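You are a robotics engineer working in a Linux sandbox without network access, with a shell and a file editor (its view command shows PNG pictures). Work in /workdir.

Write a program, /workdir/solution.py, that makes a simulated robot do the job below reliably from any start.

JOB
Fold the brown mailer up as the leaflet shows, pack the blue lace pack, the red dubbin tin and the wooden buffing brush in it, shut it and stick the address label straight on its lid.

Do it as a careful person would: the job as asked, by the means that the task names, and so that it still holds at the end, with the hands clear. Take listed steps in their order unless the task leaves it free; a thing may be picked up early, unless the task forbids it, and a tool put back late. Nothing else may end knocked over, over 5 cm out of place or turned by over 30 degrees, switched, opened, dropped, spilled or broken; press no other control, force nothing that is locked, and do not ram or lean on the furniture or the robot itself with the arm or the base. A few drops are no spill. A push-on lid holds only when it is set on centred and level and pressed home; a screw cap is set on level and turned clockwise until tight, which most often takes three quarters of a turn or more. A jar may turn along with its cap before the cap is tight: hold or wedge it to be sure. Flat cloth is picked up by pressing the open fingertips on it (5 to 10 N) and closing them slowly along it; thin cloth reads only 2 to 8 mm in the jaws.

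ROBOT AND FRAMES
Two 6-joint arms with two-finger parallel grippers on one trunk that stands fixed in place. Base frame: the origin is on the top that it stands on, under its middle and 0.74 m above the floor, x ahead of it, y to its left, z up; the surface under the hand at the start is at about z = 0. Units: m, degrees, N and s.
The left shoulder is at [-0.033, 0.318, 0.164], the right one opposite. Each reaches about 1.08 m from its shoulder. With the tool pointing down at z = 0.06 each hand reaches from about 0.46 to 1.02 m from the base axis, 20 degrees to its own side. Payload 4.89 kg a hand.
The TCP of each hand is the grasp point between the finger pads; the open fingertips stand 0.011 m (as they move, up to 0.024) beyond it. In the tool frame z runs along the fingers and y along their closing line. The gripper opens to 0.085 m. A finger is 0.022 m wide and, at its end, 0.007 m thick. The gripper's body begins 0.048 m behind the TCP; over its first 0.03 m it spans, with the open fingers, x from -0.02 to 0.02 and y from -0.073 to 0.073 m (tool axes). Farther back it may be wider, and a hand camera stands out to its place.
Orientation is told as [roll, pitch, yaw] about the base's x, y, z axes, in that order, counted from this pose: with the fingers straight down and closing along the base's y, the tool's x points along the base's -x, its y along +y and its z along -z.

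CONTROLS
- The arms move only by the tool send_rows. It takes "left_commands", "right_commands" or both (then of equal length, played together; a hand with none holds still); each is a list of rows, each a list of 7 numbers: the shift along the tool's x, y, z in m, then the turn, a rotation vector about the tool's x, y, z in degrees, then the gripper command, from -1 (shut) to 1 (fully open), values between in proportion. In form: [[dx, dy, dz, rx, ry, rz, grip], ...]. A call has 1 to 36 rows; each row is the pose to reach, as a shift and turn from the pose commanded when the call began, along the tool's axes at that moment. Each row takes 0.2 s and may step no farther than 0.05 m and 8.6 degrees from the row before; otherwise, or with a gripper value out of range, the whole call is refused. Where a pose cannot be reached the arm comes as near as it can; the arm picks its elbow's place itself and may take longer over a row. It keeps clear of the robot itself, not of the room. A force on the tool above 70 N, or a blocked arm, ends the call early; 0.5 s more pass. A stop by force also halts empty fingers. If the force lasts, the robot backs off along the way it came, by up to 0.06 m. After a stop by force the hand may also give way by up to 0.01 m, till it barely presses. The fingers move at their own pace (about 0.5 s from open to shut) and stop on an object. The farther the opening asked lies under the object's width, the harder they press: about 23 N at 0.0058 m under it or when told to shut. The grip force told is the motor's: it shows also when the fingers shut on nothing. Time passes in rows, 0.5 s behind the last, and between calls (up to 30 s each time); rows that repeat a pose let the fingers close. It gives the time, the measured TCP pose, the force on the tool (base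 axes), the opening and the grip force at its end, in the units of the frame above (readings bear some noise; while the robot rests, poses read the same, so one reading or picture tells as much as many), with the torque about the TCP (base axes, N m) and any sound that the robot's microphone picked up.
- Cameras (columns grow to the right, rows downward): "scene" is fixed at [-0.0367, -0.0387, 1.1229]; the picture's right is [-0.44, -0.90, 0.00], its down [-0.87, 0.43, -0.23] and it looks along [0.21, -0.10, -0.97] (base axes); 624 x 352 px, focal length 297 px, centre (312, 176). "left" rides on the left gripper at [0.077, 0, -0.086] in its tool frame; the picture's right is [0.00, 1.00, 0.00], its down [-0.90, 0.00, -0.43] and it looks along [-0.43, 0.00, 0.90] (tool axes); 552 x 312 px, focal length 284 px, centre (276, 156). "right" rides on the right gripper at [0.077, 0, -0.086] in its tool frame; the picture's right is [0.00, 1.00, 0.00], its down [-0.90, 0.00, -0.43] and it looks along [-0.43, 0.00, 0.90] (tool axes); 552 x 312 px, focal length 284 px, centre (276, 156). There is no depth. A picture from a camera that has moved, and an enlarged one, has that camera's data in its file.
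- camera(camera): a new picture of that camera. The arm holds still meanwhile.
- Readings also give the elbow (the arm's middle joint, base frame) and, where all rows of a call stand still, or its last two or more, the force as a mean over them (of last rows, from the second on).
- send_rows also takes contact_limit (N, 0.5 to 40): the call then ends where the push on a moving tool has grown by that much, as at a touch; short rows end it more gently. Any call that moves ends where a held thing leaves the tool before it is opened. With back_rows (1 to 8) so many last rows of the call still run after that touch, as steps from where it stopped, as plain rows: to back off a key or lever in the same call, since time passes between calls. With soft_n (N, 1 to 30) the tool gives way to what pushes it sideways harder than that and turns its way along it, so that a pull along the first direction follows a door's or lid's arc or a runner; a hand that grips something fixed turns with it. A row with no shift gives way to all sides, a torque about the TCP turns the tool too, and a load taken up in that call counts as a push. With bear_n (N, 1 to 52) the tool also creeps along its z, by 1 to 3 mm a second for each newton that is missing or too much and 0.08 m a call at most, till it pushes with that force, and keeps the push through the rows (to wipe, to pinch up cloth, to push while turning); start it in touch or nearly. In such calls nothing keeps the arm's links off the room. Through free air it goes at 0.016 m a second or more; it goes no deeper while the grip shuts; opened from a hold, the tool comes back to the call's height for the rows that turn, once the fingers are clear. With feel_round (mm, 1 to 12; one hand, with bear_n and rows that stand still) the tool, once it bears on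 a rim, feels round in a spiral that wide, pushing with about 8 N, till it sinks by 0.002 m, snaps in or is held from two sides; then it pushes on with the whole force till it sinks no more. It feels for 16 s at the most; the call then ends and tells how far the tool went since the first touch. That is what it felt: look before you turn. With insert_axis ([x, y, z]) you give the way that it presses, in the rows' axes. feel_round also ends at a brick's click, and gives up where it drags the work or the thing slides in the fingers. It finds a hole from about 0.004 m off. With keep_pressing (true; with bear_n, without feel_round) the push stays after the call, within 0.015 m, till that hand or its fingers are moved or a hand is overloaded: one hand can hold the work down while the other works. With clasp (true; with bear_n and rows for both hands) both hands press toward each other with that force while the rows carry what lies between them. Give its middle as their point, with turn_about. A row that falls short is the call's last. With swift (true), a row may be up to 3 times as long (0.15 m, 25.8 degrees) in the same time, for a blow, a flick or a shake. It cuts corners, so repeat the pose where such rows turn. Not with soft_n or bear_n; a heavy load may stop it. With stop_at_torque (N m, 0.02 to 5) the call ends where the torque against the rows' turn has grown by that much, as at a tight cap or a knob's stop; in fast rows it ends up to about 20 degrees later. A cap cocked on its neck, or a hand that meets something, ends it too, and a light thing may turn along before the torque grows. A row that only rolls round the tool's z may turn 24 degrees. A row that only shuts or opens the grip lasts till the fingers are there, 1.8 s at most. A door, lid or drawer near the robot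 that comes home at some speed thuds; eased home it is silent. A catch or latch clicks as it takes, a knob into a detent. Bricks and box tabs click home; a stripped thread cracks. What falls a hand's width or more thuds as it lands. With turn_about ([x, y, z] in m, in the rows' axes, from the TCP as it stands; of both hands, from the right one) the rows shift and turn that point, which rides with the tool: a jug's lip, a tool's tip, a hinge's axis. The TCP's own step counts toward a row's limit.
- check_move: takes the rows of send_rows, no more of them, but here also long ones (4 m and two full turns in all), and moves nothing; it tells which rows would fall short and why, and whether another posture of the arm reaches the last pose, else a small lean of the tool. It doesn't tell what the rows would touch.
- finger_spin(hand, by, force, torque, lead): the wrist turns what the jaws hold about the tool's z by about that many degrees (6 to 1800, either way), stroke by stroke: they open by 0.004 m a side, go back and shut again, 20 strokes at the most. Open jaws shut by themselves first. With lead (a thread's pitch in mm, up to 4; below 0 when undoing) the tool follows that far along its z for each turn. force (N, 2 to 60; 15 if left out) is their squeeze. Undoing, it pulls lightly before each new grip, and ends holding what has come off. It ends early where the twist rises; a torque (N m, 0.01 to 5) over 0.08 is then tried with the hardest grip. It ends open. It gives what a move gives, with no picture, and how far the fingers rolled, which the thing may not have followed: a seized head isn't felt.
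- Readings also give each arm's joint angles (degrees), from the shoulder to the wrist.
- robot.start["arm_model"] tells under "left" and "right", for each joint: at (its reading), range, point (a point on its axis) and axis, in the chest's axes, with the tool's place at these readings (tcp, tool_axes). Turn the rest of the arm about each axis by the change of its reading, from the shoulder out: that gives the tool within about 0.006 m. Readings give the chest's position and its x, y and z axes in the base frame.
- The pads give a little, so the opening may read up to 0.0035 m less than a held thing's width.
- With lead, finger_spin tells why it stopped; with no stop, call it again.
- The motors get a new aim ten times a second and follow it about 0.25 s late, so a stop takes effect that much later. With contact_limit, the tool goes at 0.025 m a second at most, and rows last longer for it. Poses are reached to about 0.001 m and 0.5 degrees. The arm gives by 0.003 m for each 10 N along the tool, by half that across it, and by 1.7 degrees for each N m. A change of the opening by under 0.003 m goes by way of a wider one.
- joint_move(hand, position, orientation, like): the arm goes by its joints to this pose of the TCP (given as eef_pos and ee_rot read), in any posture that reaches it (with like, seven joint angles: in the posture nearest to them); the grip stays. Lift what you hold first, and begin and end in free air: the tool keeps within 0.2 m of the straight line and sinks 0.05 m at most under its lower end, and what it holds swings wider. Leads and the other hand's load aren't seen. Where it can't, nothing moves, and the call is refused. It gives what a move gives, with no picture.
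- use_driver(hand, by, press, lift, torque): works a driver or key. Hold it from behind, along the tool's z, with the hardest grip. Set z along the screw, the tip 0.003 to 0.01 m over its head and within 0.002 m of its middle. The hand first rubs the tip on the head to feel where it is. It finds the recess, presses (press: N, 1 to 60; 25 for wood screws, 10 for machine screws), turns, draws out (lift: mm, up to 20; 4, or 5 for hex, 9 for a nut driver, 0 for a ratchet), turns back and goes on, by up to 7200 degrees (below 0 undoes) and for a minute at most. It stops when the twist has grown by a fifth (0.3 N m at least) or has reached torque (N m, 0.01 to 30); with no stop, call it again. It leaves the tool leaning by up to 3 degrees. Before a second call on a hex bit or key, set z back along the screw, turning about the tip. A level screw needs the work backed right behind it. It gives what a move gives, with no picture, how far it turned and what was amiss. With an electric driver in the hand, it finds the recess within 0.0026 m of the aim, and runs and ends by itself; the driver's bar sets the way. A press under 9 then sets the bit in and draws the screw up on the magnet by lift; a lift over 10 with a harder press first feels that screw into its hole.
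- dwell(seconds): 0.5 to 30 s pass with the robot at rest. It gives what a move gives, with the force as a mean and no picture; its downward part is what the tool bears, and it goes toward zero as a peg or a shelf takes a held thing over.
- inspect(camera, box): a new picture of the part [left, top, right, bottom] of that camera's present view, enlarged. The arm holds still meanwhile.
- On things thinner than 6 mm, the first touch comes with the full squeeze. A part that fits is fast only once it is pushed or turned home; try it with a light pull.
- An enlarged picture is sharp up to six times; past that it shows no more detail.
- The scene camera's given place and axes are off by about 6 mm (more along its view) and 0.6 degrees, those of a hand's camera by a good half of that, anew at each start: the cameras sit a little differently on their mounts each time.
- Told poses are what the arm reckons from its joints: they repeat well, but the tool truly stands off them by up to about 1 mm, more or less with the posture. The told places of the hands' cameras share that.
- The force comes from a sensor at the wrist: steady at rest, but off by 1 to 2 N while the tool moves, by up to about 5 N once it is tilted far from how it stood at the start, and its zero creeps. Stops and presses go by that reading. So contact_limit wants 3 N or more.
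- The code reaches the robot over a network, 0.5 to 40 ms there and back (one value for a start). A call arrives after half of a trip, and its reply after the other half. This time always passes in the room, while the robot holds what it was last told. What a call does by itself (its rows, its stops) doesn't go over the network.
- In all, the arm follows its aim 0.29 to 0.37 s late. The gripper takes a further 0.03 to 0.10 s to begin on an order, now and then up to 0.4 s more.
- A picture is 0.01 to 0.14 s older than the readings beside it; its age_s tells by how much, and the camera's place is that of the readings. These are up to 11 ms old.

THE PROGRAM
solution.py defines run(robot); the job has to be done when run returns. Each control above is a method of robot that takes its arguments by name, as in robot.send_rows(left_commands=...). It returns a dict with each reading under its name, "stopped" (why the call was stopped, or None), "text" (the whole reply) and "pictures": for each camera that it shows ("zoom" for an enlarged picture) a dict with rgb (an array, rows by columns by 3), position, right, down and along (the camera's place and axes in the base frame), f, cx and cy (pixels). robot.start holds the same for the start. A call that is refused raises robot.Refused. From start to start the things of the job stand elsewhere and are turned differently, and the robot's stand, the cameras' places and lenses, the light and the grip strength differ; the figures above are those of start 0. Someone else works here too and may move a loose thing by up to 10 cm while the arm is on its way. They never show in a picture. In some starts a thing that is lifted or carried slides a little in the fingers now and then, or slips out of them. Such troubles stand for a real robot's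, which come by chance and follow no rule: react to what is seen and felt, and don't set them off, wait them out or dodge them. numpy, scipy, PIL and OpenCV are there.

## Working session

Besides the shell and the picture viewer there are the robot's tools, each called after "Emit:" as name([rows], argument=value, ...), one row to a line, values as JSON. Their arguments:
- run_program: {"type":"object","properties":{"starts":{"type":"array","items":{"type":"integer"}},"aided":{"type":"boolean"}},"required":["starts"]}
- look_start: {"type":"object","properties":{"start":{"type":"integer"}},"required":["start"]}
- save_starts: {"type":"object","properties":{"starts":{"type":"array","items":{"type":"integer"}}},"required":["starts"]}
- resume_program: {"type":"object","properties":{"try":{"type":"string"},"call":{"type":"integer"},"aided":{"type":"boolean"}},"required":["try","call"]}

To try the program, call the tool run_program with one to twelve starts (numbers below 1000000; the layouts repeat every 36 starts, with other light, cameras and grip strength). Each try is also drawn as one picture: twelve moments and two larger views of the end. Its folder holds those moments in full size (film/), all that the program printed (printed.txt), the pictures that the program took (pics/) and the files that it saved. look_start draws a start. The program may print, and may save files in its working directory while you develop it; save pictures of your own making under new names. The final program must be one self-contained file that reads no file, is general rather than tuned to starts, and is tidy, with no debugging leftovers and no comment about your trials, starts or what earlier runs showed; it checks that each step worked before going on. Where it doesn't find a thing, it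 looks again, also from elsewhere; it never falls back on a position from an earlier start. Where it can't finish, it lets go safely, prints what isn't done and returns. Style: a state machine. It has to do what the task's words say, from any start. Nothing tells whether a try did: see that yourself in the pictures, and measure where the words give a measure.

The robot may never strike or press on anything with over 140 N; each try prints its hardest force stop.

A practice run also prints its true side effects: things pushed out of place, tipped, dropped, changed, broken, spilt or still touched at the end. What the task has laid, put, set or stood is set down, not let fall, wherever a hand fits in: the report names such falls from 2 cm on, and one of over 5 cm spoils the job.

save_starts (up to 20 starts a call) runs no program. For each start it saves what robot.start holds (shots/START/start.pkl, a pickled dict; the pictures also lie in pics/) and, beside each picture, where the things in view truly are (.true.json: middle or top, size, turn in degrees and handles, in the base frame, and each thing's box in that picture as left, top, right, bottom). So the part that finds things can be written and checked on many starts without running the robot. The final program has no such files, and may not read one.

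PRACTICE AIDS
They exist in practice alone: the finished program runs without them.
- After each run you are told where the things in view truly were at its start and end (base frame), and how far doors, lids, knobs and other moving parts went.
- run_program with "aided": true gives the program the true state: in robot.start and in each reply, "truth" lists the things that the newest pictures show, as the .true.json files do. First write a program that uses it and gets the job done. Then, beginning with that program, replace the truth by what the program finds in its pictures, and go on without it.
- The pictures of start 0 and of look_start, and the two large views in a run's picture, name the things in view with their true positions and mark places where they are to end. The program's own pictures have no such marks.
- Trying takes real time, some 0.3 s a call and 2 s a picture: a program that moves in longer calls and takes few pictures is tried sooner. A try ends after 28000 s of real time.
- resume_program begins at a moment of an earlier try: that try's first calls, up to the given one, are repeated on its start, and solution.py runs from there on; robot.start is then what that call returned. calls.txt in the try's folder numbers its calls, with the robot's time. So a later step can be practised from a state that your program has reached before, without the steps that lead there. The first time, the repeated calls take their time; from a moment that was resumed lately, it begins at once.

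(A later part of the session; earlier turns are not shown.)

```bash
cd /workdir; cat src/h_job.py
```

```text
# --------------------------------------------------------------------------
# The job, as a state machine
# --------------------------------------------------------------------------

TRIES = 8  # setbacks in a row after which the job is given up
SPRING = {"lid": 10, "outer wall": 12, "wall": 25, "wing": 25}  # by how much a crease may stay open
TASKS = {"left inner wall": "fold up the left side", "right inner wall": "fold up the right side",
         **{name: f"pack the {name}" for name in GOODS},
         "lid": "shut the mailer", "label": "stick the label on", "smoothing": "press the label down"}


class Job:
    """Each state is a method that returns the next one:

    survey -> plan -> (drag -> plan) -> one of the steps -> verify -> plan ... -> finish

    A Trouble in any of them leads to recover, which frees the hands and goes back to survey,
    verify or plan, or on to finish where it has come too often."""

    def __init__(self, robot):
        self.robot, self.room = robot, Room()
        self.rig = Rig(robot, self.room)
        self.eyes = Eyes(self.rig, self.room)
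        self.itinerary, self.way, self.haul, self.tried = [], None, None, None
        self.surveyed, self.hauls_made, self.setbacks, self.label_spot = False, 0, 0, None
        self.steps = {"front wall": self.front_wall, "lift lid": self.lift_lid, "back wall": self.back_wall,
                      "ears": self.ears, "side": self.side, "pack": self.pick, "wing": self.wing, "shut": self.shut,
                      "label": self.peel, "smooth": self.smooth}

    def run(self):
        state = self.survey
        while state:
            try:
                state = state()
            except (Trouble, self.robot.Refused) as trouble:
                print(f"{state.__name__}: {trouble}")
                self.note(trouble)
                state = self.recover if self.setbacks < 3 * TRIES else self.finish

    def note(self, trouble):
        room = self.room
        self.setbacks += TRIES if isinstance(trouble, Lost) else 1
        room.tight += 4 * isinstance(trouble, Cramped)
        if self.tried and self.tried.helps and not isinstance(trouble, Moved):
            room.shunned.append((self.tried.name, spot_of(room.mailer), 1000 if isinstance(trouble, Cramped) else 200))
        self.tried = None

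    # ---- Parts that the states share

    def placed(self, keys):
        return [(self.room.mailer @ T, gap) for T, gap in keys]

    def play(self, hand, keys, speed=80.0, **options):
        return self.rig.move({hand: self.placed(keys)}, speed, **options)

    def arrive(self, strokes, alone=False):
        self.rig.travel({hand: self.placed(stroke.keys()) for hand, stroke in strokes.items()}, alone)

    def take_hold(self, hand, stroke, force=25.0):
        self.play(hand, stroke.legs["come"])
        if "on" in stroke.legs:
            self.rig.press(hand, self.placed(stroke.legs["on"])[0], force)
        if "shut" in stroke.legs:
            self.rig.fingers(hand, 0)

    def let_go(self, hand, stroke):
        if "shut" in stroke.legs:
            self.rig.fingers(hand, stroke.legs["leave"][0][1])
        self.play(hand, stroke.legs["leave"], 150)

    def begin(self, job="hold", force=25.0):
        """Both hands come to the mailer and the helper takes hold. Returns the working hand and its legs."""
        way = self.way
        self.arrive({way.helper: way.helps[job], way.hand: way.work})
        self.eyes.check_mailer()
        self.take_hold(way.helper, way.helps[job], force)
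        self.eyes.check_mailer(**{"front wall": 90} if "shut" in way.helps[job].legs else {})
        self.rig.rehearse(way.hand, self.placed(way.work.keys(way.step.helps[job][1])))
        way.begun = True
        return way.hand, way.legs

    def deliver(self):
        """Takes what the hand holds to the mailer, also where that has been moved meanwhile."""
        way, room = self.way, self.room
        for _ in range(3):
            self.arrive({way.hand: way.work})
            before = spot_of(room.mailer)
            self.eyes.find_mailer()
            if spot_distance(spot_of(room.mailer), before) < 12:
                return
            refit = rate_step(room, [way.step.only(way.work)], room.mailer[None], 0)[1][0]
            if refit is None:
                break
            way.helps = refit.helps
        raise Moved("the mailer has moved")

    def end(self, job="hold"):
        self.let_go(self.way.helper, self.way.helps[job])
        return self.verify

    # ---- The states

    def survey(self):
        self.eyes.survey()
        self.surveyed = True
        return self.plan

    def plan(self):
        room = self.room
        stage = next((steps for steps in (folding_steps, packing_steps, closing_steps) if steps(room, room.folds)), None)
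        if stage is None:
            return self.finish
        expected = spot_of(room.mailer)
        self.eyes.find_mailer()
        if not self.itinerary or spot_distance(spot_of(room.mailer), expected) > 25:
            self.itinerary = plan_stage(room, stage)
        result, aim = self.itinerary[0]
        steps = [step for step in stage(room, room.folds) if result in (None, step.result)]
        self.haul, self.way = plan_step(room, steps, 900 if self.hauls_made else 400, aim)
        if self.haul:
            return self.drag
        if self.way:
            self.hauls_made, self.tried = 0, self.way.step
            return self.steps[self.way.step.name]
        if room.tight <= SNUG:
            raise Trouble("there is no room for the hands")
        self.itinerary, room.tight = [], room.tight - 4
        return self.plan

    def drag(self):
        rig, (hand, stroke, frames) = self.rig, self.haul
        self.hauls_made += 1
        if self.hauls_made > 16:
            raise Trouble("the mailer does not come to where there is room")
        over, gap = stroke.keys()[0]
        rig.travel({hand: [(frame @ over, gap) for frame in frames]})
        self.eyes.check_mailer()
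        if "push" in stroke.legs:
            self.play(hand, stroke.legs["come"])
            on, held = self.placed(stroke.legs["on"])[0], stroke.legs["push"][0][0]
            level = 0.0 if self.room.folds else rig.feel(hand, on) + 1
            poses = [shifted(T, level * Z) for T in (on[0], *(frames @ held))]
        elif stroke.only_presses():
            self.take_hold(hand, stroke, 16)
            places = apply(frames, stroke.bears[0])
            poses = shifted(rig.aim[hand], (places[1:] - places[0]) / CREEP)
        else:
            self.take_hold(hand, stroke)
            poses = frames[1:] @ inv(self.room.mailer) @ rig.aim[hand]
        rig.move({hand: [(T, 0.0 if "shut" in stroke.legs else gap) for T in poses]}, 85)
        self.room.mailer, self.haul = frames[-1], None
        self.let_go(hand, stroke)
        return self.plan

    def front_wall(self):
        rig, (hand, legs) = self.rig, self.begin(force=30)
        self.play(hand, legs["come"])
        level = rig.feel(hand, self.placed(legs["on"])[0]) * Z
        for name, speed in (("aside", 70), ("lift", 12), ("fold", 50), ("leave", 100)):
            rig.move({hand: [(shifted(T, level), gap) for T, gap in self.placed(legs[name])]}, speed)
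            if name == "fold":
                rig.dwell(8)
        return self.end()

    def lift_lid(self):
        (hand, legs), helper, helps = self.begin("tip"), self.way.helper, self.way.helps
        self.play(helper, helps["tip"].legs["tip"], 30)
        self.play(hand, legs["come"] + legs["rest"])
        self.play(helper, helps["tip"].legs["shut"], 30)
        self.let_go(helper, helps["tip"])
        self.arrive({helper: helps["floor"]}, alone=True)
        self.take_hold(helper, helps["floor"])
        self.play(hand, legs["lift"], 125)
        self.rig.dwell(2)
        self.play(hand, legs["leave"], 150)
        return self.end("floor")

    def back_wall(self):
        hand, legs = self.begin()
        self.play(hand, legs["come"] + legs["fold"], 120)
        self.rig.dwell(11)
        self.play(hand, legs["leave"], 150)
        return self.end()

    def ears(self):
        hand, legs = self.begin()
        self.play(hand, legs["come"] + legs["sweep"] + legs["leave"], 125)
        return self.end()

    def side(self):
        (hand, legs), helper, hold = self.begin(), self.way.helper, self.way.helps["hold"]
        self.play(hand, legs["come"] + legs["stand"] + legs["beside"], 130)
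        self.play(helper, hold.legs["tip"], 30)
        self.play(hand, legs["under"], 125)
        self.play(helper, hold.legs["shut"], 30)
        self.play(hand, legs["lift"], 125)
        self.play(hand, legs["roll"], 40)
        self.latch(hand, legs["leave"])
        return self.end()

    def latch(self, hand, leave):
        """The fingers bring the tabs over their slots, and the palm presses them home."""
        rig = self.rig
        rig.heard = ""
        astride = self.placed(leave)[0][0]
        for gap in (8.0, 7.0, 6.0):
            rig.fingers(hand, gap)
            rig.nudge(hand, -22 * Z, 20, settle=6)
            rig.move({hand: [(rig.at(hand), gap)]})
            rig.fingers(hand, 14)
            rig.move({hand: [(astride, 14)]})
            if "click" in rig.heard:
                break
        rig.fingers(hand, 35)
        self.play(hand, leave, 150)
        if "click" not in rig.heard:
            raise Trouble("the tabs did not click")

    def pick(self):
        rig, room, way = self.rig, self.room, self.way
        hand, (name,) = way.hand, way.step.result
        fetch, (width, length, height) = way.work.fetch.changed(inv(room.frames[name])), GOODS[name]
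        for _ in range(2):
            rig.travel({hand: fetch.changed(room.frames[name]).keys() + self.placed(way.work.keys())})
            if self.eyes.find_thing(name, 2.5) > 20:
                raise Moved(f"the {name} has moved")
        way.taken = fetch.changed(room.frames[name]).legs
        rig.move({hand: way.taken["come"]}, 80)
        way.begun = True
        rig.fingers(hand, 0)
        if not 12 < rig.opening(hand) < width + 8:
            raise Trouble(f"the fingers did not shut on the {name}")
        middles = [(0, y, height / 2) for y in np.linspace(-1, 1, 3) * (length - width) / 2]
        rig.loads[hand] = apply(inv(goods_grip(name)), middles), 28
        del room.blocks[name]
        rig.move({hand: way.taken["leave"]}, 80)
        return self.stow

    def stow(self):
        rig, way = self.rig, self.way
        hand, legs, (name,) = way.hand, way.legs, way.step.result
        self.deliver()
        if rig.opening(hand) < 12:
            raise Trouble(f"the {name} has slipped out")
        self.play(hand, legs["come"], 70)
        self.play(hand, legs["down"], 25, contact_limit=8)
        del rig.loads[hand]
        self.room.frames[name] = self.room.mailer @ pose((*PACKED_AT[name], CARD))
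        rig.fingers(hand, legs["leave"][0][1])
        self.play(hand, legs["leave"][1:], 80)
        return self.verify

    def wing(self):
        hand, legs = self.begin()
        self.play(hand, legs["fold"], 70)
        self.rig.dwell(4)
        self.play(hand, legs["leave"], 100)
        return self.end()

    def shut(self):
        rig, (hand, legs) = self.rig, self.begin()
        self.play(hand, legs["take"], 120)
        rig.fingers(hand, 0)
        self.play(hand, legs["crease"], 40)
        rig.dwell(2)
        self.play(hand, legs["ease"], 60)
        rig.fingers(hand, 30)
        for name, speed in (("over", 120), ("guide", 45), ("close", 40)):
            self.play(hand, legs[name], speed)
        rig.dwell(4)
        self.play(hand, legs["leave"], 100)
        return self.end()

    def peel(self):
        rig, room, way = self.rig, self.room, self.way
        hand, fetch = way.hand, way.work.fetch.changed(inv(room.frames["label"]))
        self.eyes.look_at(apply(room.frames["feeder"], FIGURES["feeder"].marks), 220, [hand])
        if self.eyes.find_thing("feeder", 1.8) > 12:
            raise Moved("the feeder has moved")
        peel = fetch.changed(room.frames["label"])
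        rig.travel({hand: peel.keys() + self.placed(way.work.keys())})
        self.eyes.check_feeder(hand)
        rig.rehearse(hand, peel.keys())
        rig.move({hand: peel.legs["come"]}, 60)
        rig.fingers(hand, 0)
        rig.move({hand: peel.legs["peel"]}, 30)
        rig.move({hand: peel.legs["leave"]}, 80)
        way.begun, way.taken = True, peel.legs
        rig.loads[hand] = apply(inv(fetch.legs["come"][-1][0]), dots((-25, 25), (-22, 22), -10)), 38
        return self.stick

    def stick(self):
        way = self.way
        self.deliver()
        del self.rig.loads[way.hand]
        self.play(way.hand, way.legs["come"] + way.legs["lay"], 45, settle=2)
        if self.rig.try_travel({way.helper: self.placed(way.helps["hold"].keys())}, alone=True):
            self.take_hold(way.helper, way.helps["hold"], 15)
        self.play(way.hand, way.legs["free"], 15)
        self.play(way.hand, way.legs["leave"], 25)
        self.rig.back_off(way.helper, 0)
        return self.verify

    def smooth(self):
        rig, hand, legs = self.rig, self.way.hand, self.way.legs
        self.arrive({hand: self.way.work})
        self.eyes.check_mailer()
        for T, gap in self.placed(legs["dabs"]):
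            rig.move({hand: [(shifted(T, 14 * Z), gap)]}, 60, settle=2)
            rig.press(hand, (T, gap), 12)
            rig.move({hand: [(shifted(T, 14 * Z), gap)]})
        self.play(hand, legs["leave"])
        return self.verify

    def verify(self):
        room, step, self.way = self.room, self.way.step, None
        if step.name == "pack":
            worked = self.eyes.sees_packed(*step.result)
        elif step.name == "ears":
            worked = self.eyes.sees_ears_in(step.result)
        elif step.name in ("label", "smooth"):
            self.label_spot = self.eyes.find_stuck_label()
            worked = self.label_spot is not None
        else:
            self.eyes.measure_folds(step.result)
            worked = all(room.angles[name] > angle - spring for name, angle in step.result.items()
                         for kind, spring in SPRING.items() if name.endswith(kind))
        if not worked:
            raise Trouble(f"the step '{step.name}' did not work")
        room.folds.update(step.result)
        for name in step.result:
            room.blocks.pop(name, None)
        self.itinerary, self.setbacks, self.tried = self.itinerary[1:], 0, None
        room.tight = min(room.tight, TIGHT) if self.itinerary else TIGHT
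        return self.plan

    def recover(self):
        way, self.itinerary, self.hauls_made = self.way, [], 0
        if self.rig.loads:
            self.put_back(way)
        for wider, hand in itertools.product((16, 0), (way.hand, way.helper) if way else HANDS):
            self.rig.back_off(hand, wider)
        if self.setbacks >= TRIES:
            return self.finish
        return self.verify if way and way.begun else self.plan if self.surveyed else self.survey

    def put_back(self, way):
        """What the hand still holds is set down where it was taken, or else straight below."""
        rig, hand, (name,) = self.rig, way.hand, way.step.result
        holds = name == "label" or rig.opening(hand) > 12
        if holds:
            rig.try_travel({hand: way.taken["leave"]})
        del rig.loads[hand]
        if name in GOODS:
            self.room.put(name, spot_of(rig.aim[hand] @ inv(goods_grip(name))))
        if holds:
            rig.nudge(hand, (way.taken["come"][-1][0][2, 3] - rig.aim[hand][2, 3]) * Z, contact_limit=6)

    def finish(self):
        undone = [task for flag, task in TASKS.items() if flag not in self.room.folds]
        if self.label_spot and abs(self.label_spot[2]) > 5:
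            undone.append(f"set the label straight (it is {abs(self.label_spot[2]):.0f} degrees off)")
        print("Not done: " + "; ".join(undone) if undone else "The parcel is packed, shut and labelled.")


def run(robot):
    Job(robot).run()
```

```bash
cd /workdir; cat src/d_plan.py
```

```text
# --------------------------------------------------------------------------
# Planning
# --------------------------------------------------------------------------

SNUG, TIGHT, ROOMY = -2.0, 6.0, 30.0  # clearances: the least at need, the least as a rule, and one that is ample
MAST = [Box(np.eye(4), (-48, -48, 0), (48, 48, 70)), Box(np.eye(4), (-95, -32, 65), (85, 32, 118)),
        Box(pose((0, 0, 100), rot(Y, -9.6)), (-44, -22, 0), (22, 22, 1000))]
CEILING = 690.0  # the arms stay under any shelf over the table
ARM_FOOT, MAST_FOOT, SHOULDER_SWEEP = 70.0, 50.0, 225.0  # radii

# The feeder's frame is under the middle of its label, and the leaflet's under the middle of its lower edge.
BOARD_TOP, FEEDER_TOP, LEAFLET_FACE = 9.0, 75.3, pose(axes=rot(X, 60.5))
BLOCKS = {
    "leaflet": Box(LEAFLET_FACE, (-210, -80, -170), (210, 305, 0)),
    "board": Box(np.eye(4), (-70, -135, 0), (70, 135, 29)),
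    "feeder": Box(np.eye(4), (-60, -16, 0), (60, 95, FEEDER_TOP)),
    "label": Box(np.eye(4), (-50, -47, -7), (50, 46, 1)),
    **{name: Box(np.eye(4), (-x / 2, -y / 2, 0), (x / 2, y / 2, z)) for name, (x, y, z) in GOODS.items()},
}


def inside(bounds, points):
    """How far points are inside the lowest and highest x and y."""
    x, y = points[..., 0], points[..., 1]
    (x0, y0), (x1, y1) = np.float32(bounds)
    return np.minimum(np.minimum(x - x0, x1 - x), np.minimum(y - y0, y1 - y))


class Room:
    """What is known of the things on the table."""

    def __init__(self):
        self.mailer = None
        self.folds, self.angles = {}, {}  # what the steps so far have done, and the creases' angles as last seen
        self.frames, self.blocks = {}, {}  # of the other things, by name
        self.table = np.zeros((2, 2))  # its lowest and highest x and y
        self.walls = np.zeros((2, 2))  # the same for the space that the arms may use
        self.tight = TIGHT  # it grows where the robot won't go as near as that, and shrinks where nothing else fits
        self.shunned = []  # (a step's name, a spot where it has failed, the cost of trying there again)
        self.headroom = 0.0  # the hands keep above this while the table is not known

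    def put(self, name, spot):
        """Notes where a thing is."""
        if name == "mailer":
            self.mailer = lying(*spot[:3])
            return
        self.frames[name] = lying(*spot, self.level_at(spot) if name in GOODS else FEEDER_TOP * (name == "label"))
        self.blocks[name] = BLOCKS[name].moved(self.frames[name])
        if name == "feeder":
            self.put("label", spot)

    def level_at(self, spot):
        """The height of what a loose thing lies on here: the mailer's floor, the board or the table."""
        for frame, half, level in ((self.mailer, (95, 59), CARD), (self.frames["board"], (70, 135), BOARD_TOP)):
            if (np.abs(apply(inv(frame), (*spot[:2], 0))[:2]) < half).all():
                return level
        return 0.0

    def card(self):
        shape = {**self.folds, **{name: angle for name, angle in self.angles.items()
                                  if abs(angle - self.folds.get(name, 0)) > 12}}
        return [] if self.mailer is None else mailer_boxes(self.mailer, [self.folds, shape])

    def arm_gap(self, balls, ignore=()):
        """An arm's distance from itself, the walls, the table and all that stands on it but the mailer."""
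        boxes = MAST + [box for name, box in self.blocks.items() if name not in ignore]
        gaps = np.minimum(box_distance(boxes, balls), inside(self.walls, balls))
        heights = balls[..., LINKS, 2]
        gaps[..., LINKS] = np.minimum(gaps[..., LINKS], np.minimum(heights, CEILING - heights))
        if self.headroom:
            gaps[..., WRIST_ON] = np.minimum(gaps[..., WRIST_ON], balls[..., WRIST_ON, 2] - self.headroom)
        return np.nan_to_num(np.minimum(own_gap(balls), (gaps - ARM_RADII)[..., MOVING].min(-1)), nan=-np.inf)

    def travel_gap(self, hand, q, gap, other, boxes, load=None):
        """The clearance of an arm on its way, with a load (balls in the tool's frame, radius)."""
        T, balls = arm_shape(hand, q, gap)
        moving, radii = balls[..., MOVING, :], ARM_RADII[MOVING]
        clear = np.minimum(self.arm_gap(balls), arms_gap(balls, other))
        clear = np.minimum(clear, np.minimum(box_gap(boxes, moving, radii), (moving[..., 2] - radii).min(-1)))
        if load is not None:
            held, radii = np.float32(apply(T, load[0])), np.full(len(load[0]), load[1])
            boxes = boxes + MAST + list(self.blocks.values())
            for each in (box_gap(boxes, held, radii), ball_gap(held, radii, other, ARM_RADII),
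                         ball_gap(held, radii, balls[..., :19, :], ARM_RADII[:19]), (held[..., 2] - radii).min(-1),
                         inside(self.table, held).min(-1)):
                clear = np.minimum(clear, each)
        return clear

    def on_table(self, frames, points, margin):
        return (inside(self.table, apply(frames, points)) > margin).all(-1)

    def steady(self, frames, rim):
        return self.on_table(frames, rim.mean(0)[None], 45)

    def mailer_gap(self, frames, rim, held=False):
        """For the mailer at each of these frames: its clearance, and how much of
        it lies flat in the slit under the robot's feet."""
        points = np.float32(apply(frames, rim))
        x, y, raised = points[..., 0], points[..., 1], rim[:, 2] > 2 * CARD
        feet = np.minimum(np.hypot(x - SHOULDER[0], np.abs(y) + SHOULDER[1]) - ARM_FOOT, np.hypot(x, y) - MAST_FOOT)
        gap = box_distance(self.blocks.values(), points).min(-1)
        gap = np.minimum(np.where(gap > 0, gap + 5, -10), inside(self.walls, points).min(-1))
        if raised.any():
            gap = np.minimum(gap, np.minimum(feet[..., raised], box_distance(MAST[1:], points[..., raised, :]) - 1).min(-1))
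        borne = self.on_table(frames, np.zeros((1, 3)), 15) & (held | self.steady(frames, rim))
        return np.where(borne, gap, -np.inf), (feet <= 5).mean(-1)


def swings_freely(hand, frames, rim):
    """Whether an arm's shoulder can swing past the mailer, at each of these frames."""
    tall = apply(frames, rim[rim[:, 2] > 95])[..., :2]
    return (norm(tall - SWUNG_AWAY[hand][0, :2]) > SHOULDER_SWEEP).all(-1)


def stroke_balls(room, hand, frames, keys, boxes=(), ignore=(), slack=0.0):
    """An arm's balls along keys, given in each of these frames, and its least clearance.
    The blocks `boxes`, given in the same frame as the keys, count for all but the gripper."""
    balls = np.zeros((len(frames), len(keys), len(ARM), 3), np.float32)
    clear = np.full(len(frames), -np.inf)
    if not len(frames):
        return balls, clear
    q = joints(hand, frames[:, None] @ np.array([T for T, _ in keys]), slack)
    reached = np.isfinite(q).all((1, 2)) & (np.abs(np.diff(q, axis=1)) < 100).all((1, 2))
    if reached.any():
        balls[reached] = shape = arm_shape(hand, q[reached], np.array([gap for _, gap in keys]))[1]
        local = apply(np.float32(inv(frames[reached]))[:, None], shape[..., LINKS, :])
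        clear[reached] = np.minimum(room.arm_gap(shape, ignore), box_gap(boxes, local, ARM_RADII[LINKS])).min(1)
    return balls, clear


def thinned(keys):
    """The keys that differ enough from the one before to be worth checking."""
    kept = keys[:1]
    for T, gap in keys[1:]:
        if norm(apply(T, [(0, 0, 0), (80, 0, -HAND)]) - apply(kept[-1][0], [(0, 0, 0), (80, 0, -HAND)])).max() > 35:
            kept.append((T, gap))
    return kept + keys[-1:]


def cramp(clear, least):
    """The cost of a small clearance, in mm of dragging."""
    return np.where(clear >= least, np.interp(clear, (0, 18, ROOMY), (600, 144, 0)), np.inf)


class Way:
    """A step with the hands chosen for it and their strokes."""

    def __init__(self, step, hand, work, helps):
        self.step, self.hand, self.helper, self.work, self.helps = step, hand, OTHER[hand], work, helps
        self.legs, self.begun, self.taken = work.legs, False, None  # taken: the legs by which the hand got its load


def rate_work(room, step, hand, work, frames, least):
    """The working arm's balls and its clearance, for the mailer at each frame."""
    balls, clear = stroke_balls(room, hand, frames, thinned(work.keys()), step.before)
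    fits = np.flatnonzero(clear >= least)
    clear[fits[np.isnan(joints(hand, frames[fits, None] @ np.array([T for T, _ in work.keys()]))).any((1, 2))]] = -np.inf
    for (leg, k), boxes in step.moments.items():
        fits = clear >= least
        clear[fits] = np.minimum(clear[fits], stroke_balls(room, hand, frames[fits], [work.legs[leg][k]], boxes)[1])
    fits = clear >= least
    if work.fetch:
        fetching = stroke_balls(room, hand, np.eye(4)[None], work.fetch.keys())[0]
        local = apply(inv(frames[fits])[:, None], fetching[..., WRIST_ON, :])
        clear[fits] = np.minimum(clear[fits], box_gap(step.before, local, ARM_RADII[WRIST_ON]).min(1))
    if not step.helps:
        clear[fits] = np.minimum(clear[fits], arms_gap(balls[fits], SWUNG_AWAY[OTHER[hand]]).min(1))
    return balls, clear


def rate_step(room, steps, frames, least, limit=np.inf):
    """For the mailer at each frame: the cost of the best way among these steps, and that way."""
    best, ways = np.zeros(len(frames)) + limit, [None] * len(frames)
    for step in steps:
        gaps, buried = zip(*(room.mailer_gap(frames, rim) for rim in step.rims))
        place_cost = step.cost + cramp(np.min(gaps, 0), least) / 2 + 1500 * np.max(buried, 0)
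        for name, spot, cost in room.shunned:
            place_cost += cost * (name == step.name) * (spot_distance(spot_of(frames), spot) < 20)
        for hand in HANDS:
            place_cost[~swings_freely(hand, frames, step.rims[-1])] += 100 if step.helps else np.inf
        for hand in HANDS:
            works = [work for work in step.work if hand in work.hands]
            index = np.flatnonzero((place_cost < best) & bool(works))
            floor, holds = place_cost[index], {}
            for job, (strokes, during) in step.helps.items():
                holds[job] = [stroke_balls(room, OTHER[hand], frames[index], thinned(stroke.keys()[:-2]),
                                           step.before if during else step.boxes) for stroke in strokes]
                for stroke, (_, clear) in zip(strokes, holds[job]):
                    clear[~room.on_table(frames[index], stroke.bears, 20)] = -np.inf
                floor = floor + cramp(np.max([clear for _, clear in holds[job]], 0), least)
            for work in works:
                rows = np.flatnonzero((floor + work.cost < best[index]) & room.on_table(frames[index], work.bears, 8))
                if not len(rows):
                    continue
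                balls, clear = rate_work(room, step, hand, work, frames[index[rows]], least)
                cost, picks = place_cost[index[rows]] + work.cost + cramp(clear, least), {}
                for job, (strokes, during) in step.helps.items():
                    alive = np.flatnonzero(cost < best[index[rows]])
                    near = stroke_balls(room, hand, frames[index[rows[alive]]], thinned(work.keys(during)))[0] \
                        if during else balls[alive]
                    costs = np.full((len(strokes), len(rows)), np.inf)
                    for k, (held, clear) in enumerate(holds[job]):
                        held, clear = held[rows[alive]], clear[rows[alive]]
                        fits = cramp(clear, least) + strokes[k].cost < costs[:, alive].min(0)
                        for working, moment in ((near, -1), (near if during else near[:, [0, -1]], 0)):
                            clear[fits] = np.minimum(clear[fits], arms_gap(working[fits], held[fits, moment, None]).min(1))
                            fits &= clear >= least
                        costs[k, alive[fits]] = cramp(clear[fits], least) + strokes[k].cost
                    cost, picks[job] = cost + costs.min(0), [strokes[k] for k in costs.argmin(0)]
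                for k in np.flatnonzero(cost < best[index[rows]]):
                    best[index[rows[k]]] = cost[k]
                    ways[index[rows[k]]] = Way(step, hand, work, {job: picks[job][k] for job in picks})
    return np.where([way is None for way in ways], np.inf, best), ways


def rate_fetch(room, hand, stroke, ignore):
    """The cost of a stroke, given in the base frame, on a thing that stays where it is."""
    balls, clear = stroke_balls(room, hand, np.eye(4)[None], stroke.keys(), ignore=ignore)
    return float(cramp(min(clear[0], arms_gap(balls, SWUNG_AWAY[OTHER[hand]]).min()), room.tight)) + stroke.cost


def folding_steps(room, folds):
    """The steps that may come next on the way from the blank to the open box."""
    if "front wall" not in folds:
        return front_wall_steps(folds)
    if "back wall" not in folds:
        return lid_lifting_steps(folds)
    if folds["back wall"] < 60:
        return back_wall_steps(folds)
    return [step for side in SIDES if f"{side} inner wall" not in folds
            for step in (side_steps if f"{side} front ear" in folds else ear_steps)(folds, side)]


def packing_steps(room, folds):
    """The step that packs the next of the goods."""
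    for name in GOODS:
        if name not in folds:
            picks = [stroke.changed(room.frames[name]) for stroke in goods_picks(name)]
            fetches = [min(((pick, hand, rate_fetch(room, hand, pick, ("board", name))) for pick in picks),
                           key=lambda fetch: fetch[2]) for hand in HANDS]
            return [Step("pack", folds, [goods_placing(name).after(*fetch) for fetch in fetches], {END: {name: True}})]
    return []


def label_steps(room, folds):
    """The label may be taken by either free corner, and read from the front or else from the back."""
    steps = []
    for s in (1, -1):
        options = []
        for aside, camera in itertools.product((-50, -25, 0, 30, 60, 75, 90), (90, -90)):
            peels = [label_peel(aside, camera, bend).on_side(s).changed(room.frames["label"]) for bend in (12, 35, 55)]
            for hand in HANDS:
                costs = [rate_fetch(room, hand, peel, ("label", "feeder")) for peel in peels]
                options.append((min(costs), hand, peels[np.argmin(costs)], aside, camera))
        options = [option for option in sorted(options, key=lambda option: option[0])[:6] if np.isfinite(option[0])]
        for turn in (0, 180):
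            goal = lying(*LABEL_AT[:2], turn, LABEL_AT[2])
            lays = [label_lay(aside, camera).on_side(s).changed(goal).after(peel, hand, cost)
                    for cost, hand, peel, aside, camera in options]
            steps.append(Step("label", folds, lays, {END: {"label": True}}, 4 * turn,
                              hold=(label_holds(s, goal), ("free", "leave"))))
    return steps


def closing_steps(room, folds):
    """The steps that may come next on the way from the packed box to the labelled parcel."""
    wings = [step for side in SIDES if f"{side} lid wing" not in folds for step in wing_steps(folds, side)]
    if wings or "lid" not in folds:
        return wings or shutting_steps(folds)
    if "label" not in folds:
        return label_steps(room, folds)
    return [] if "smoothing" in folds else smoothing_steps(folds)


def in_parts(function, frames, size=1500):
    return np.concatenate([function(frames[k:k + size]) for k in range(0, len(frames), size)], -1)


CELL = np.array([20.0, 20.0, 12.0])  # of the grid of the mailer's places and turns
NEW_GRIP = 120.0


def grip_fits(room, hand, stroke, frames, rim, boxes, extra=0):
    """Whether a hand can keep its hold on the mailer at each of these frames.
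    Close to the arm's own foot, fingertips that press while they move would jam."""
    balls, clear = stroke_balls(room, hand, frames, stroke.legs["come"][-1:], boxes, slack=-extra / 2)
    berth = room.tight + 6 + extra
    fits = (clear > berth) & room.on_table(frames, stroke.bears, 25 + berth) & swings_freely(OTHER[hand], frames, rim)
    if stroke.only_presses():
        fits &= norm(apply(frames, stroke.bears[0])[:, :2] - SWUNG_AWAY[hand][0, :2]) > 430
    fits[fits] = arms_gap(balls[fits], SWUNG_AWAY[OTHER[hand]]).min(1) > berth
    return fits


def toll(gap, buried):
    """How many times a stretch of the mailer's way counts where it is tight."""
    return 1 + 6 * buried + np.clip(ROOMY - gap, 0, ROOMY) / 5


class DragMap:
    """The spots of a grid, and what it costs to drag the mailer there by its front wall.
    It sets out from any of the spots `sources`, each at its own cost."""

    def __init__(self, room, folds, sources, costs):
        self.grips = list(itertools.product(HANDS, drag_grips(folds)))
        boxes, rim, here = standing_boxes([folds]), mailer_rim(folds), sources[costs.argmin()]
        low = np.minimum(sources[:, :2].min(0), (100, -450)) - 60
        high = np.maximum(sources[:, :2].max(0), (room.table[1, 0] - 80, 450)) + 60
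        first = np.append(np.floor((low - here[:2]) / CELL[:2]), 0).astype(int)
        shape = (*np.ceil((high - low) / CELL[:2]).astype(int) + 1, round(360 / CELL[2]))
        cells = np.indices(shape).reshape(3, -1).T
        self.spots, count = here + (cells + first) * CELL, len(cells)
        number = np.full(np.add(shape, (1, 1, 0)), -1)
        number[tuple(cells.T)] = np.arange(count)

        def numbers(places):
            return number[tuple((places.astype(int) % number.shape).T)]

        starts = numbers(np.round((sources - here) / CELL) - first)
        gap, buried = in_parts(lambda frames: np.array(room.mailer_gap(frames, rim, True)), lying(*self.spots.T))
        free, steady = gap >= np.clip(gap[starts].min() - 1, 0, room.tight + 4), room.steady(lying(*self.spots.T), rim)
        free[starts] = steady[starts] = True

        # Layer 0 of the graph is the mailer let go of. Each grip has a layer above it; then come the sources.
        self.first_source = (len(self.grips) + 1) * count
        entries = self.first_source + np.arange(len(starts))
        root = entries[-1] + 1
        edges = [(np.full(len(starts), root), entries, costs + 1), (entries, starts, np.ones(len(starts)))]
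        for layer, grip in enumerate(self.grips, 1):
            sliding = grip[1].only_presses()
            fits = free & (steady | (not sliding))
            fits[fits] = in_parts(lambda frames: grip_fits(room, *grip, frames, rim, boxes), lying(*self.spots[fits].T))
            cell, stop = np.flatnonzero(fits), np.flatnonzero(fits & steady)
            fee = np.full(len(stop), NEW_GRIP / 2)
            edges += [(stop, layer * count + stop, fee), (layer * count + stop, stop, fee)]
            for move in filter(any, itertools.product((-1, 0, 1), (-1, 0, 1), (0,) if sliding else (-1, 0, 1))):
                beside = numbers(cells[cell] + move)
                a, b = (each[fits[beside] & (beside >= 0)] for each in (cell, beside))
                length = norm(move * CELL * (0.5, 0.5, 1.25)) * toll(gap[b], buried[b]) * (1 + sliding)
                edges.append((layer * count + a, layer * count + b, length))
        a, b, length = map(np.concatenate, zip(*edges))
        cost, self.before = dijkstra(sparse.csr_matrix((length, (a, b)), (root + 1,) * 2), True, root, True)
        self.cost = cost[:count]

    def way_to(self, goal):
        """The source that a spot is reached from, and the first haul (hand, stroke, frames) or None."""
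        nodes = [goal]
        while nodes[0] < self.first_source:
            nodes.insert(0, self.before[nodes[0]])
        layers, cells = np.divmod(nodes[2:], len(self.spots))
        haul = None
        if layers.any():
            spots = self.spots[cells[:layers.argmin()]]
            spots[:, 2] = np.unwrap(spots[:, 2], period=360)
            spots[1:-1] = (spots[:-2] + 2 * spots[1:-1] + spots[2:]) / 4
            hand, stroke = self.grips[layers[0] - 1]
            haul = hand, stroke, lying(*spots[:9 if stroke.only_presses() else None].T)
        return nodes[0] - self.first_source, haul


class ShoveTree:
    """The same for the flat blank and the shut box, which have no wall to take hold of:
    the spots that a few shoves in a row take them to. Later shoves are given more room."""

    def __init__(self, room, folds, sources, costs):
        self.room, self.boxes, self.rim = room, standing_boxes([folds]), mailer_rim(folds)
        self.spots, self.cost, self.ways = sources, costs, [(k, None) for k in range(len(costs))]
        options = list(itertools.product(HANDS, shoves(folds)))
        newest = np.argsort(costs)[:200]
        for extra in (0, 6, 8, 8, 8, 8, 8, 8)[:3 if folds else None]:
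            spots, costs, ways = [self.spots], [self.cost], list(self.ways)
            for hand, (stroke, motions) in options:
                for rows, frames, cost in self.outcomes(hand, stroke, motions, newest, extra):
                    spots.append(spot_of(frames[:, -1]))
                    costs.append(cost)
                    ways += [(self.ways[row][0], self.ways[row][1] or (hand, stroke, way)) for row, way in zip(rows, frames)]
            spots, costs = np.vstack(spots), np.concatenate(costs)
            order = np.argsort(costs)
            kept = order[np.unique(np.round(spots[order] / CELL), axis=0, return_index=True)[1]]
            newest = np.flatnonzero(kept >= len(self.ways))
            newest = np.random.default_rng(0).permutation(newest)[:300 if room.tight >= TIGHT else 700]
            self.spots, self.cost, self.ways = spots[kept], costs[kept], [ways[k] for k in kept]

    def outcomes(self, hand, stroke, motions, rows, extra):
        """For each length of a shove: the rows that it can set out from, the mailer's frames and the costs."""
        def fits(frames):
            return grip_fits(self.room, hand, stroke, frames, self.rim, self.boxes, extra)

        rows = rows[fits(lying(*self.spots[rows].T))]
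        frames = (lying(*self.spots[rows].T)[:, None, None] @ motions).reshape(-1, *motions.shape[1:])
        least = np.clip(self.room.mailer_gap(frames[:, 0], self.rim)[0] - 1, 0, self.room.tight + 6 + extra)
        rows = np.repeat(rows, len(motions))
        cost = self.cost[rows] + NEW_GRIP * (1 + stroke.only_presses() / 2)
        for k in range(1, motions.shape[1]):
            gap, buried = self.room.mailer_gap(frames[:, k], self.rim)
            cost, alive = cost + 12 * toll(gap, buried), (gap >= least) & fits(frames[:, k])
            rows, frames, least, cost = rows[alive], frames[alive], least[alive], cost[alive]
            if not len(rows):
                return
            yield rows, frames[:, :k + 1], cost

    def way_to(self, goal):
        return self.ways[goal]


def hauls(room, folds, sources=None, costs=np.zeros(1)):
    kind = DragMap if "front wall" in folds and "lid" not in folds else ShoveTree
    return kind(room, folds, spot_of(room.mailer)[None] if sources is None else sources, costs)


def rate_spots(room, steps, spots, fares, slack=0.0, best=np.inf):
    """The cost of getting to each spot and doing one of the steps there, and the ways.
    Spots that cost more than the best one by over `slack` are left out."""
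    costs, ways = np.full(len(fares), np.inf), np.empty(len(fares), object)
    order = np.argsort(fares)
    for k in range(0, len(order), 500):
        rows = order[k:k + 500][fares[order[k:k + 500]] < best + slack]
        if not len(rows):
            break
        costs[rows], ways[rows] = rate_step(room, steps, lying(*spots[rows].T), room.tight + 4, best + slack - fares[rows])
        costs[rows] += fares[rows]
        best = min(best, costs[rows].min())
    return costs, ways


def spot_distance(a, b):
    return norm(wrap(a - b, np.array([1e9, 1e9, 360])) * (1, 1, 2.5))


def plan_ahead(room, next_steps, folds, slack, *sources):
    """Finds places for all the steps of a stage, so that none leads into a dead end.
    Returns the source set out from and a list of (a step's result, its spot), or None."""
    groups = [list(group) for _, group in itertools.groupby(next_steps(room, folds), lambda step: step.result)]
    if not groups:
        return sources[1].argmin(), []
    reach, options = hauls(room, folds, *sources), []
    for steps in groups:
        best = min((costs.min() for costs, _ in options), default=np.inf)
        options.append((rate_spots(room, steps, reach.spots, reach.cost, slack, best)[0], steps[0].result))
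    for costs, result in sorted(options, key=lambda option: option[0].min()):
        rows = np.flatnonzero(np.isfinite(costs))
        found = len(rows) and plan_ahead(room, next_steps, {**folds, **result}, slack, reach.spots[rows], costs[rows])
        if found:
            row = rows[found[0]]
            return reach.way_to(row)[0], [(result, reach.spots[row])] + found[1]
    return None


def plan_stage(room, next_steps):
    """An itinerary for a stage, with less clearance where it takes that, or else a free choice of its next step."""
    while True:
        found = plan_ahead(room, next_steps, room.folds, 300) or plan_ahead(room, next_steps, room.folds, np.inf)
        if found or room.tight <= SNUG:
            return found[1] if found else [(None, None)]
        room.tight -= 4


def plan_step(room, steps, content, aim=None):
    """Returns the next haul toward where one of the steps can be done, near the spot `aim`, or
    else the way to do it here, if any. The mailer stays where it is if that costs under `content`."""
    def detour(spots):
        return 0 if aim is None else 10 * np.maximum(spot_distance(spots, aim) - 20, 0)

    (best,), (way,) = rate_step(room, steps, room.mailer[None], room.tight)
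    best += detour(spot_of(room.mailer))
    if best >= content:
        reach = hauls(room, room.folds)
        costs = rate_spots(room, steps, reach.spots, reach.cost + detour(reach.spots), best=best)[0]
        if costs.min() < best - 10:
            return reach.way_to(costs.argmin())[1], None
    return None, way


def joint_line(a, b):
    return np.linspace(a, b, int((np.abs(b - a) / (2, 2, 2, 4, 4, 7)).max()) + 2)


def find_route(gap_at, start, goal, berth):
    """Joint angles from start to goal that keep clear, or None. Two trees are grown toward each other."""
    ends = np.array([start, goal])
    end_gaps = gap_at(ends)
    scale = np.array([1, 1, 1, 0.6, 0.6, 0.25])

    def clear_part(a, b):
        line = joint_line(a, b)
        wanted = np.minimum((end_gaps - 2 + berth / 44 * norm((line[:, None] - ends) * scale)).min(1), berth)
        return line[:np.argmin(np.append(gap_at(line) >= wanted, False))]

    def joined(a, b):
        return len(clear_part(a, b)) == len(joint_line(a, b))

    def grow(tree, target):
        branch = min(tree, key=lambda each: norm((each[-1] - target) * scale))
        part = clear_part(branch[-1], target)
        if len(part) > 1:
            tree.append(branch + [part[-1]])
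        return len(part) > 1

    chance = np.random.default_rng(0)
    trees = [[start]], [[goal]]
    for attempt in range(250):
        if joined(trees[0][-1][-1], trees[1][-1][-1]):
            break
        spread = min(10 + attempt / 2, 50) * chance.normal(size=6)
        target = np.clip(start + chance.uniform() * (goal - start) + spread - (0, 10, 5, 0, 0, 0), *JOINT_RANGE.T)
        if grow(trees[attempt % 2], target):
            grow(trees[1 - attempt % 2], trees[attempt % 2][-1][-1])
    else:
        return None
    corners = trees[0][-1] + trees[1][-1][::-1]
    route = np.vstack([joint_line(a, b) for a, b in zip(corners, corners[1:])])
    for _ in range(60 * (len(corners) > 2)):
        i, j = np.sort(chance.integers(len(route), size=2))
        if joined(route[i], route[j]):
            route = np.vstack([route[:i], joint_line(route[i], route[j]), route[j + 1:]])
    return route
```

```bash
cd /workdir; cat src/a_geom.py
```

```text
"""Fold the mailer, pack the three goods, shut it and stick the label on.

Lengths are in mm and angles in degrees, except in the calls to the robot.
The mailer's frame has its origin under the middle of its floor, x to its
right and y toward its lid.
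"""
import contextlib
import copy
import functools
import itertools
import re

import cv2
import numpy as np
from scipy import ndimage, sparse
from scipy.optimize import least_squares
from scipy.sparse.csgraph import dijkstra
from scipy.spatial.transform import Rotation


class Trouble(Exception):
    """A step did not go as it should."""


class Moved(Trouble):
    """A thing is not where it was when the step was planned."""


class Cramped(Trouble):
    """The arms have too little room for what was planned."""


class Lost(Trouble):
    """A thing is not found anywhere."""


# --------------------------------------------------------------------------
# Poses
# --------------------------------------------------------------------------

X, Y, Z = np.eye(3)
DOWN = np.diag([-1.0, 1.0, -1.0])
FLIP_X = np.diag([-1.0, 1.0, 1.0, 1.0])
FLIP_Y = np.diag([1.0, -1.0, 1.0, 1.0])


def sin(degrees):
    return np.sin(np.radians(degrees))


def cos(degrees):
    return np.cos(np.radians(degrees))


def atan2(y, x):
    return np.degrees(np.arctan2(y, x))


def wrap(degrees, period=360.0):
    return (degrees + period / 2) % period - period / 2


def norm(v):
    return np.sqrt(np.einsum("...i,...i", v, v))


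def heading(degrees):
    return np.array([cos(degrees), sin(degrees), 0.0])


def rot(axis, degrees):
    """Rotation matrices about one unit axis."""
    x, y, z = axis
    cross = np.array([(0, -z, y), (z, 0, -x), (-y, x, 0)], float)
    angle = np.asarray(degrees, float)[..., None, None]
    return np.eye(3) + sin(angle) * cross + (1 - cos(angle)) * (cross @ cross)


def pose(place=(0, 0, 0), axes=np.eye(3)):
    T = np.zeros(np.broadcast_shapes(np.shape(place)[:-1], np.shape(axes)[:-2]) + (4, 4))
    T[..., :3, :3], T[..., :3, 3], T[..., 3, 3] = axes, place, 1
    return T


def lying(x, y, yaw, z=0.0):
    """The pose of something level."""
    return pose(np.stack(np.broadcast_arrays(x, y, z), -1), rot(Z, yaw))


def spot_of(T):
    """x, y and yaw of something level."""
    return np.stack([T[..., 0, 3], T[..., 1, 3], atan2(T[..., 1, 0], T[..., 0, 0])], -1)


def hinge(point, axis, degrees):
    """A turn about an axis through a point."""
    R = rot(axis, degrees)
    return pose(point - R @ np.asarray(point, float), R)


inv = np.linalg.inv


def apply(T, points):
    points = np.asarray(points, float)
    if points.ndim == 1:
        return T[..., :3, :3] @ points + T[..., :3, 3]
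    return points @ np.swapaxes(T[..., :3, :3], -1, -2) + T[..., None, :3, 3]


def shifted(T, shift):
    return pose(shift) @ T


def turn_between(A, B):
    return Rotation.from_matrix(A[:3, :3].T @ B[:3, :3]).as_rotvec(degrees=True)


def blend(A, B, share):
    turn = Rotation.from_rotvec(share * turn_between(A, B), degrees=True).as_matrix()
    return pose(A[:3, 3] + share * (B[:3, 3] - A[:3, 3]), A[:3, :3] @ turn)


# --------------------------------------------------------------------------
# The arms
# --------------------------------------------------------------------------

HANDS = ("left", "right")
OTHER = {"left": "right", "right": "left"}
OPEN = 85.0
SHOULDER = np.array([60.0, -420.0, 164.0])  # the left arm mirrors the right one
UPPER_ARM, FOREARM, WRIST_ASIDE, WRIST, HAND = 425.0, 392.0, 134.0, 100.0, 242.0
JOINT_RANGE = np.array([[-165, 165], [-60, 108], [18, 160], [-60, 200], [18, 162], [-171, 171]], float)

# The arm as a chain of balls (radius, place), from its foot to its fingertips.
ARM = ([(66, dict(shoulder=1, up=d)) for d in (-120, -50, 15)]
       + [(60, dict(shoulder=1, aside=d)) for d in (80, 155)]
       + [(52, dict(shoulder=1, aside=138, upper=d)) for d in (75, 145, 215, 285, 355)]
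       + [(57, dict(elbow=1, aside=d)) for d in (140, 80, 15)]
       + [(42, dict(elbow=1, fore=d)) for d in (60, 115, 170, 225, 280, 335)]
       + [(r, dict(wrist=1, aside=d)) for r, d in ((56, -147), (52, -100), (45, -50))]
       + [(42, dict(wrist=1, ahead=d)) for d in (-8, 45)]
       + [(r, dict(tcp=1, x=x, z=z)) for r, x, z in
          ((42, 0, -262), (42, 0, -235), (41, 0, -205), (40, 0, -175), (40, 0, -140), (39, 0, -105), (34, 0, -72),
           (20, 81, -94), (13, 55, -110), (24, -42, -93))]
       + [ball for s in (1, -1) for ball in
          ((21, dict(tcp=1, y=43 * s, pad=0.24 * s, z=-66)), (22, dict(tcp=1, y=30 * s, pad=0.56 * s, z=-35)),
           (16, dict(tcp=1, y=8 * s, pad=s, tip=1, z=-32)), (12, dict(tcp=1, y=3 * s, pad=s, tip=1, z=-11)))])
ARM_RADII = np.float32([radius for radius, _ in ARM])
WARY_RADII = ARM_RADII + np.repeat(np.float32([36, 10, 22, 36, 24, 8, 0, 3, 0]), (1, 2, 7, 1, 2, 7, 2, 4, 16))
TRUNK, FOREARM_BALLS = slice(0, 10), slice(13, 20)
MOVING, LINKS, WRIST_ON, GRIPPER = slice(3, None), slice(3, 28), slice(19, None), slice(28, None)


def finger_length(gap):
    """How far the fingertips stand beyond the TCP at this opening."""
    return 24.2 - 57 * (0.996 - np.sqrt(1 - (np.asarray(gap) / 114 - 0.0906) ** 2))


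def tool(tip, camera, lean=0.0, toward=0.0, gap=0.0):
    """The TCP pose with the fingertips at tip, the camera on the side of the
    heading `camera`, and the hand leaning toward the heading `toward`."""
    axes = rot(heading(toward + 90), lean) @ rot(Z, camera - 180) @ DOWN
    return pose(np.asarray(tip, float) - finger_length(gap) * axes[:, 2], axes)


def joints(hand, T, slack=0.0):
    """Joint angles for TCP poses; NaN where they are out of range by more than the slack."""
    if hand == "left":
        T = FLIP_Y @ T @ FLIP_Y
    wrist = T[..., :3, 3] - HAND * T[..., :3, 2] - SHOULDER
    with np.errstate(invalid="ignore"):
        out = np.sqrt(wrist[..., 0] ** 2 + wrist[..., 1] ** 2 - WRIST_ASIDE ** 2)
        q1 = wrap(atan2(wrist[..., 1], wrist[..., 0]) - atan2(WRIST_ASIDE, out))
        axes = rot(Z, -q1) @ T[..., :3, :3]
        q5 = np.degrees(np.arccos(-axes[..., 1, 2]))
        pitch = atan2(-axes[..., 0, 2], -axes[..., 2, 2])
        r, h = out - WRIST * cos(pitch), wrist[..., 2] + WRIST * sin(pitch)
        q3 = np.degrees(np.arccos((r * r + h * h - UPPER_ARM ** 2 - FOREARM ** 2) / (2 * UPPER_ARM * FOREARM)))
        q2 = atan2(r, h) - atan2(FOREARM * sin(q3), UPPER_ARM + FOREARM * cos(q3))
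        roll = np.swapaxes(rot(Y, pitch) @ rot(X, q5 - 90) @ DOWN, -1, -2) @ axes
        q = np.stack([q1, q2, q3, wrap(q2 + q3 - pitch - 100) + 100, q5, atan2(roll[..., 1, 0], roll[..., 0, 0])], -1)
        within = ((q > JOINT_RANGE[:, 0] - slack) & (q < JOINT_RANGE[:, 1] + slack)).all(-1) & (out > 70 - 5 * slack)
    return np.where(within[..., None], q, np.nan)


def arm_shape(hand, q, gap):
    """The TCP poses and the middles of the arm's balls at these joint angles."""
    swing = rot(Z, q[..., 0])
    aside = swing @ Y
    upper, fore = swing @ rot(Y, q[..., 1]) @ Z, swing @ rot(Y, q[..., 1] + q[..., 2]) @ Z
    pitched = swing @ rot(Y, q[..., 1] + q[..., 2] - q[..., 3])
    ahead = pitched @ X
    axes = pitched @ rot(X, q[..., 4] - 90) @ DOWN @ rot(Z, q[..., 5])
    elbow = SHOULDER + UPPER_ARM * upper + 7 * aside
    wrist = elbow + FOREARM * fore + 127 * aside
    tcp = wrist + WRIST * ahead + HAND * axes[..., 2]
    half, tip = np.asarray(gap)[..., None] / 2, finger_length(gap)[..., None]
    x, y, z = np.moveaxis(axes, -1, 0)
    parts = dict(shoulder=SHOULDER, elbow=elbow, wrist=wrist, tcp=tcp, up=Z, aside=aside, upper=upper, fore=fore,
                 ahead=ahead, x=x, y=y, z=z, pad=half * y, tip=tip * z)
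    weights = np.float32([[place.get(name, 0) for name in parts] for _, place in ARM])
    T, balls = pose(tcp, axes), weights @ np.stack(np.broadcast_arrays(*parts.values()), -2, dtype=np.float32)
    if hand == "left":
        T, balls = FLIP_Y @ T @ FLIP_Y, balls * np.float32([1, -1, 1])
    return T, balls


def ball_gap(a, a_radii, b, b_radii):
    """The least distance between two sets of balls."""
    gaps = a @ np.swapaxes(-2 * b, -1, -2)
    gaps += np.einsum("...i,...i", a, a)[..., :, None] + 1
    gaps += np.einsum("...i,...i", b, b)[..., None, :]
    np.sqrt(gaps, out=gaps)
    gaps -= np.float32(a_radii[:, None] + b_radii)
    return gaps.min((-1, -2))


def arms_gap(a, b):
    """How far two arms are from where the robot would stop them; it keeps more berth than they need."""
    return ball_gap(a, WARY_RADII, b, WARY_RADII)


def own_gap(balls):
    """How far an arm is from where the robot would stop it short of itself."""
    return np.minimum(*(ball_gap(balls[..., a, :], WARY_RADII[a], balls[..., b, :], WARY_RADII[b])
                        for a, b in ((TRUNK, WRIST_ON), (FOREARM_BALLS, GRIPPER))))


def key_balls(hand, keys):
    return arm_shape(hand, joints(hand, np.array([T for T, _ in keys]), 8), np.array([gap for _, gap in keys]))[1]


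RESTS = np.array([(swing, -21, 106, 85, 90, 0) for swing in range(-140, 101, 30)], float)
FAR_OFF = np.full((len(ARM), 3), 3000, np.float32)
SWUNG_AWAY = {hand: arm_shape(hand, RESTS[0], OPEN)[1] for hand in HANDS}
```

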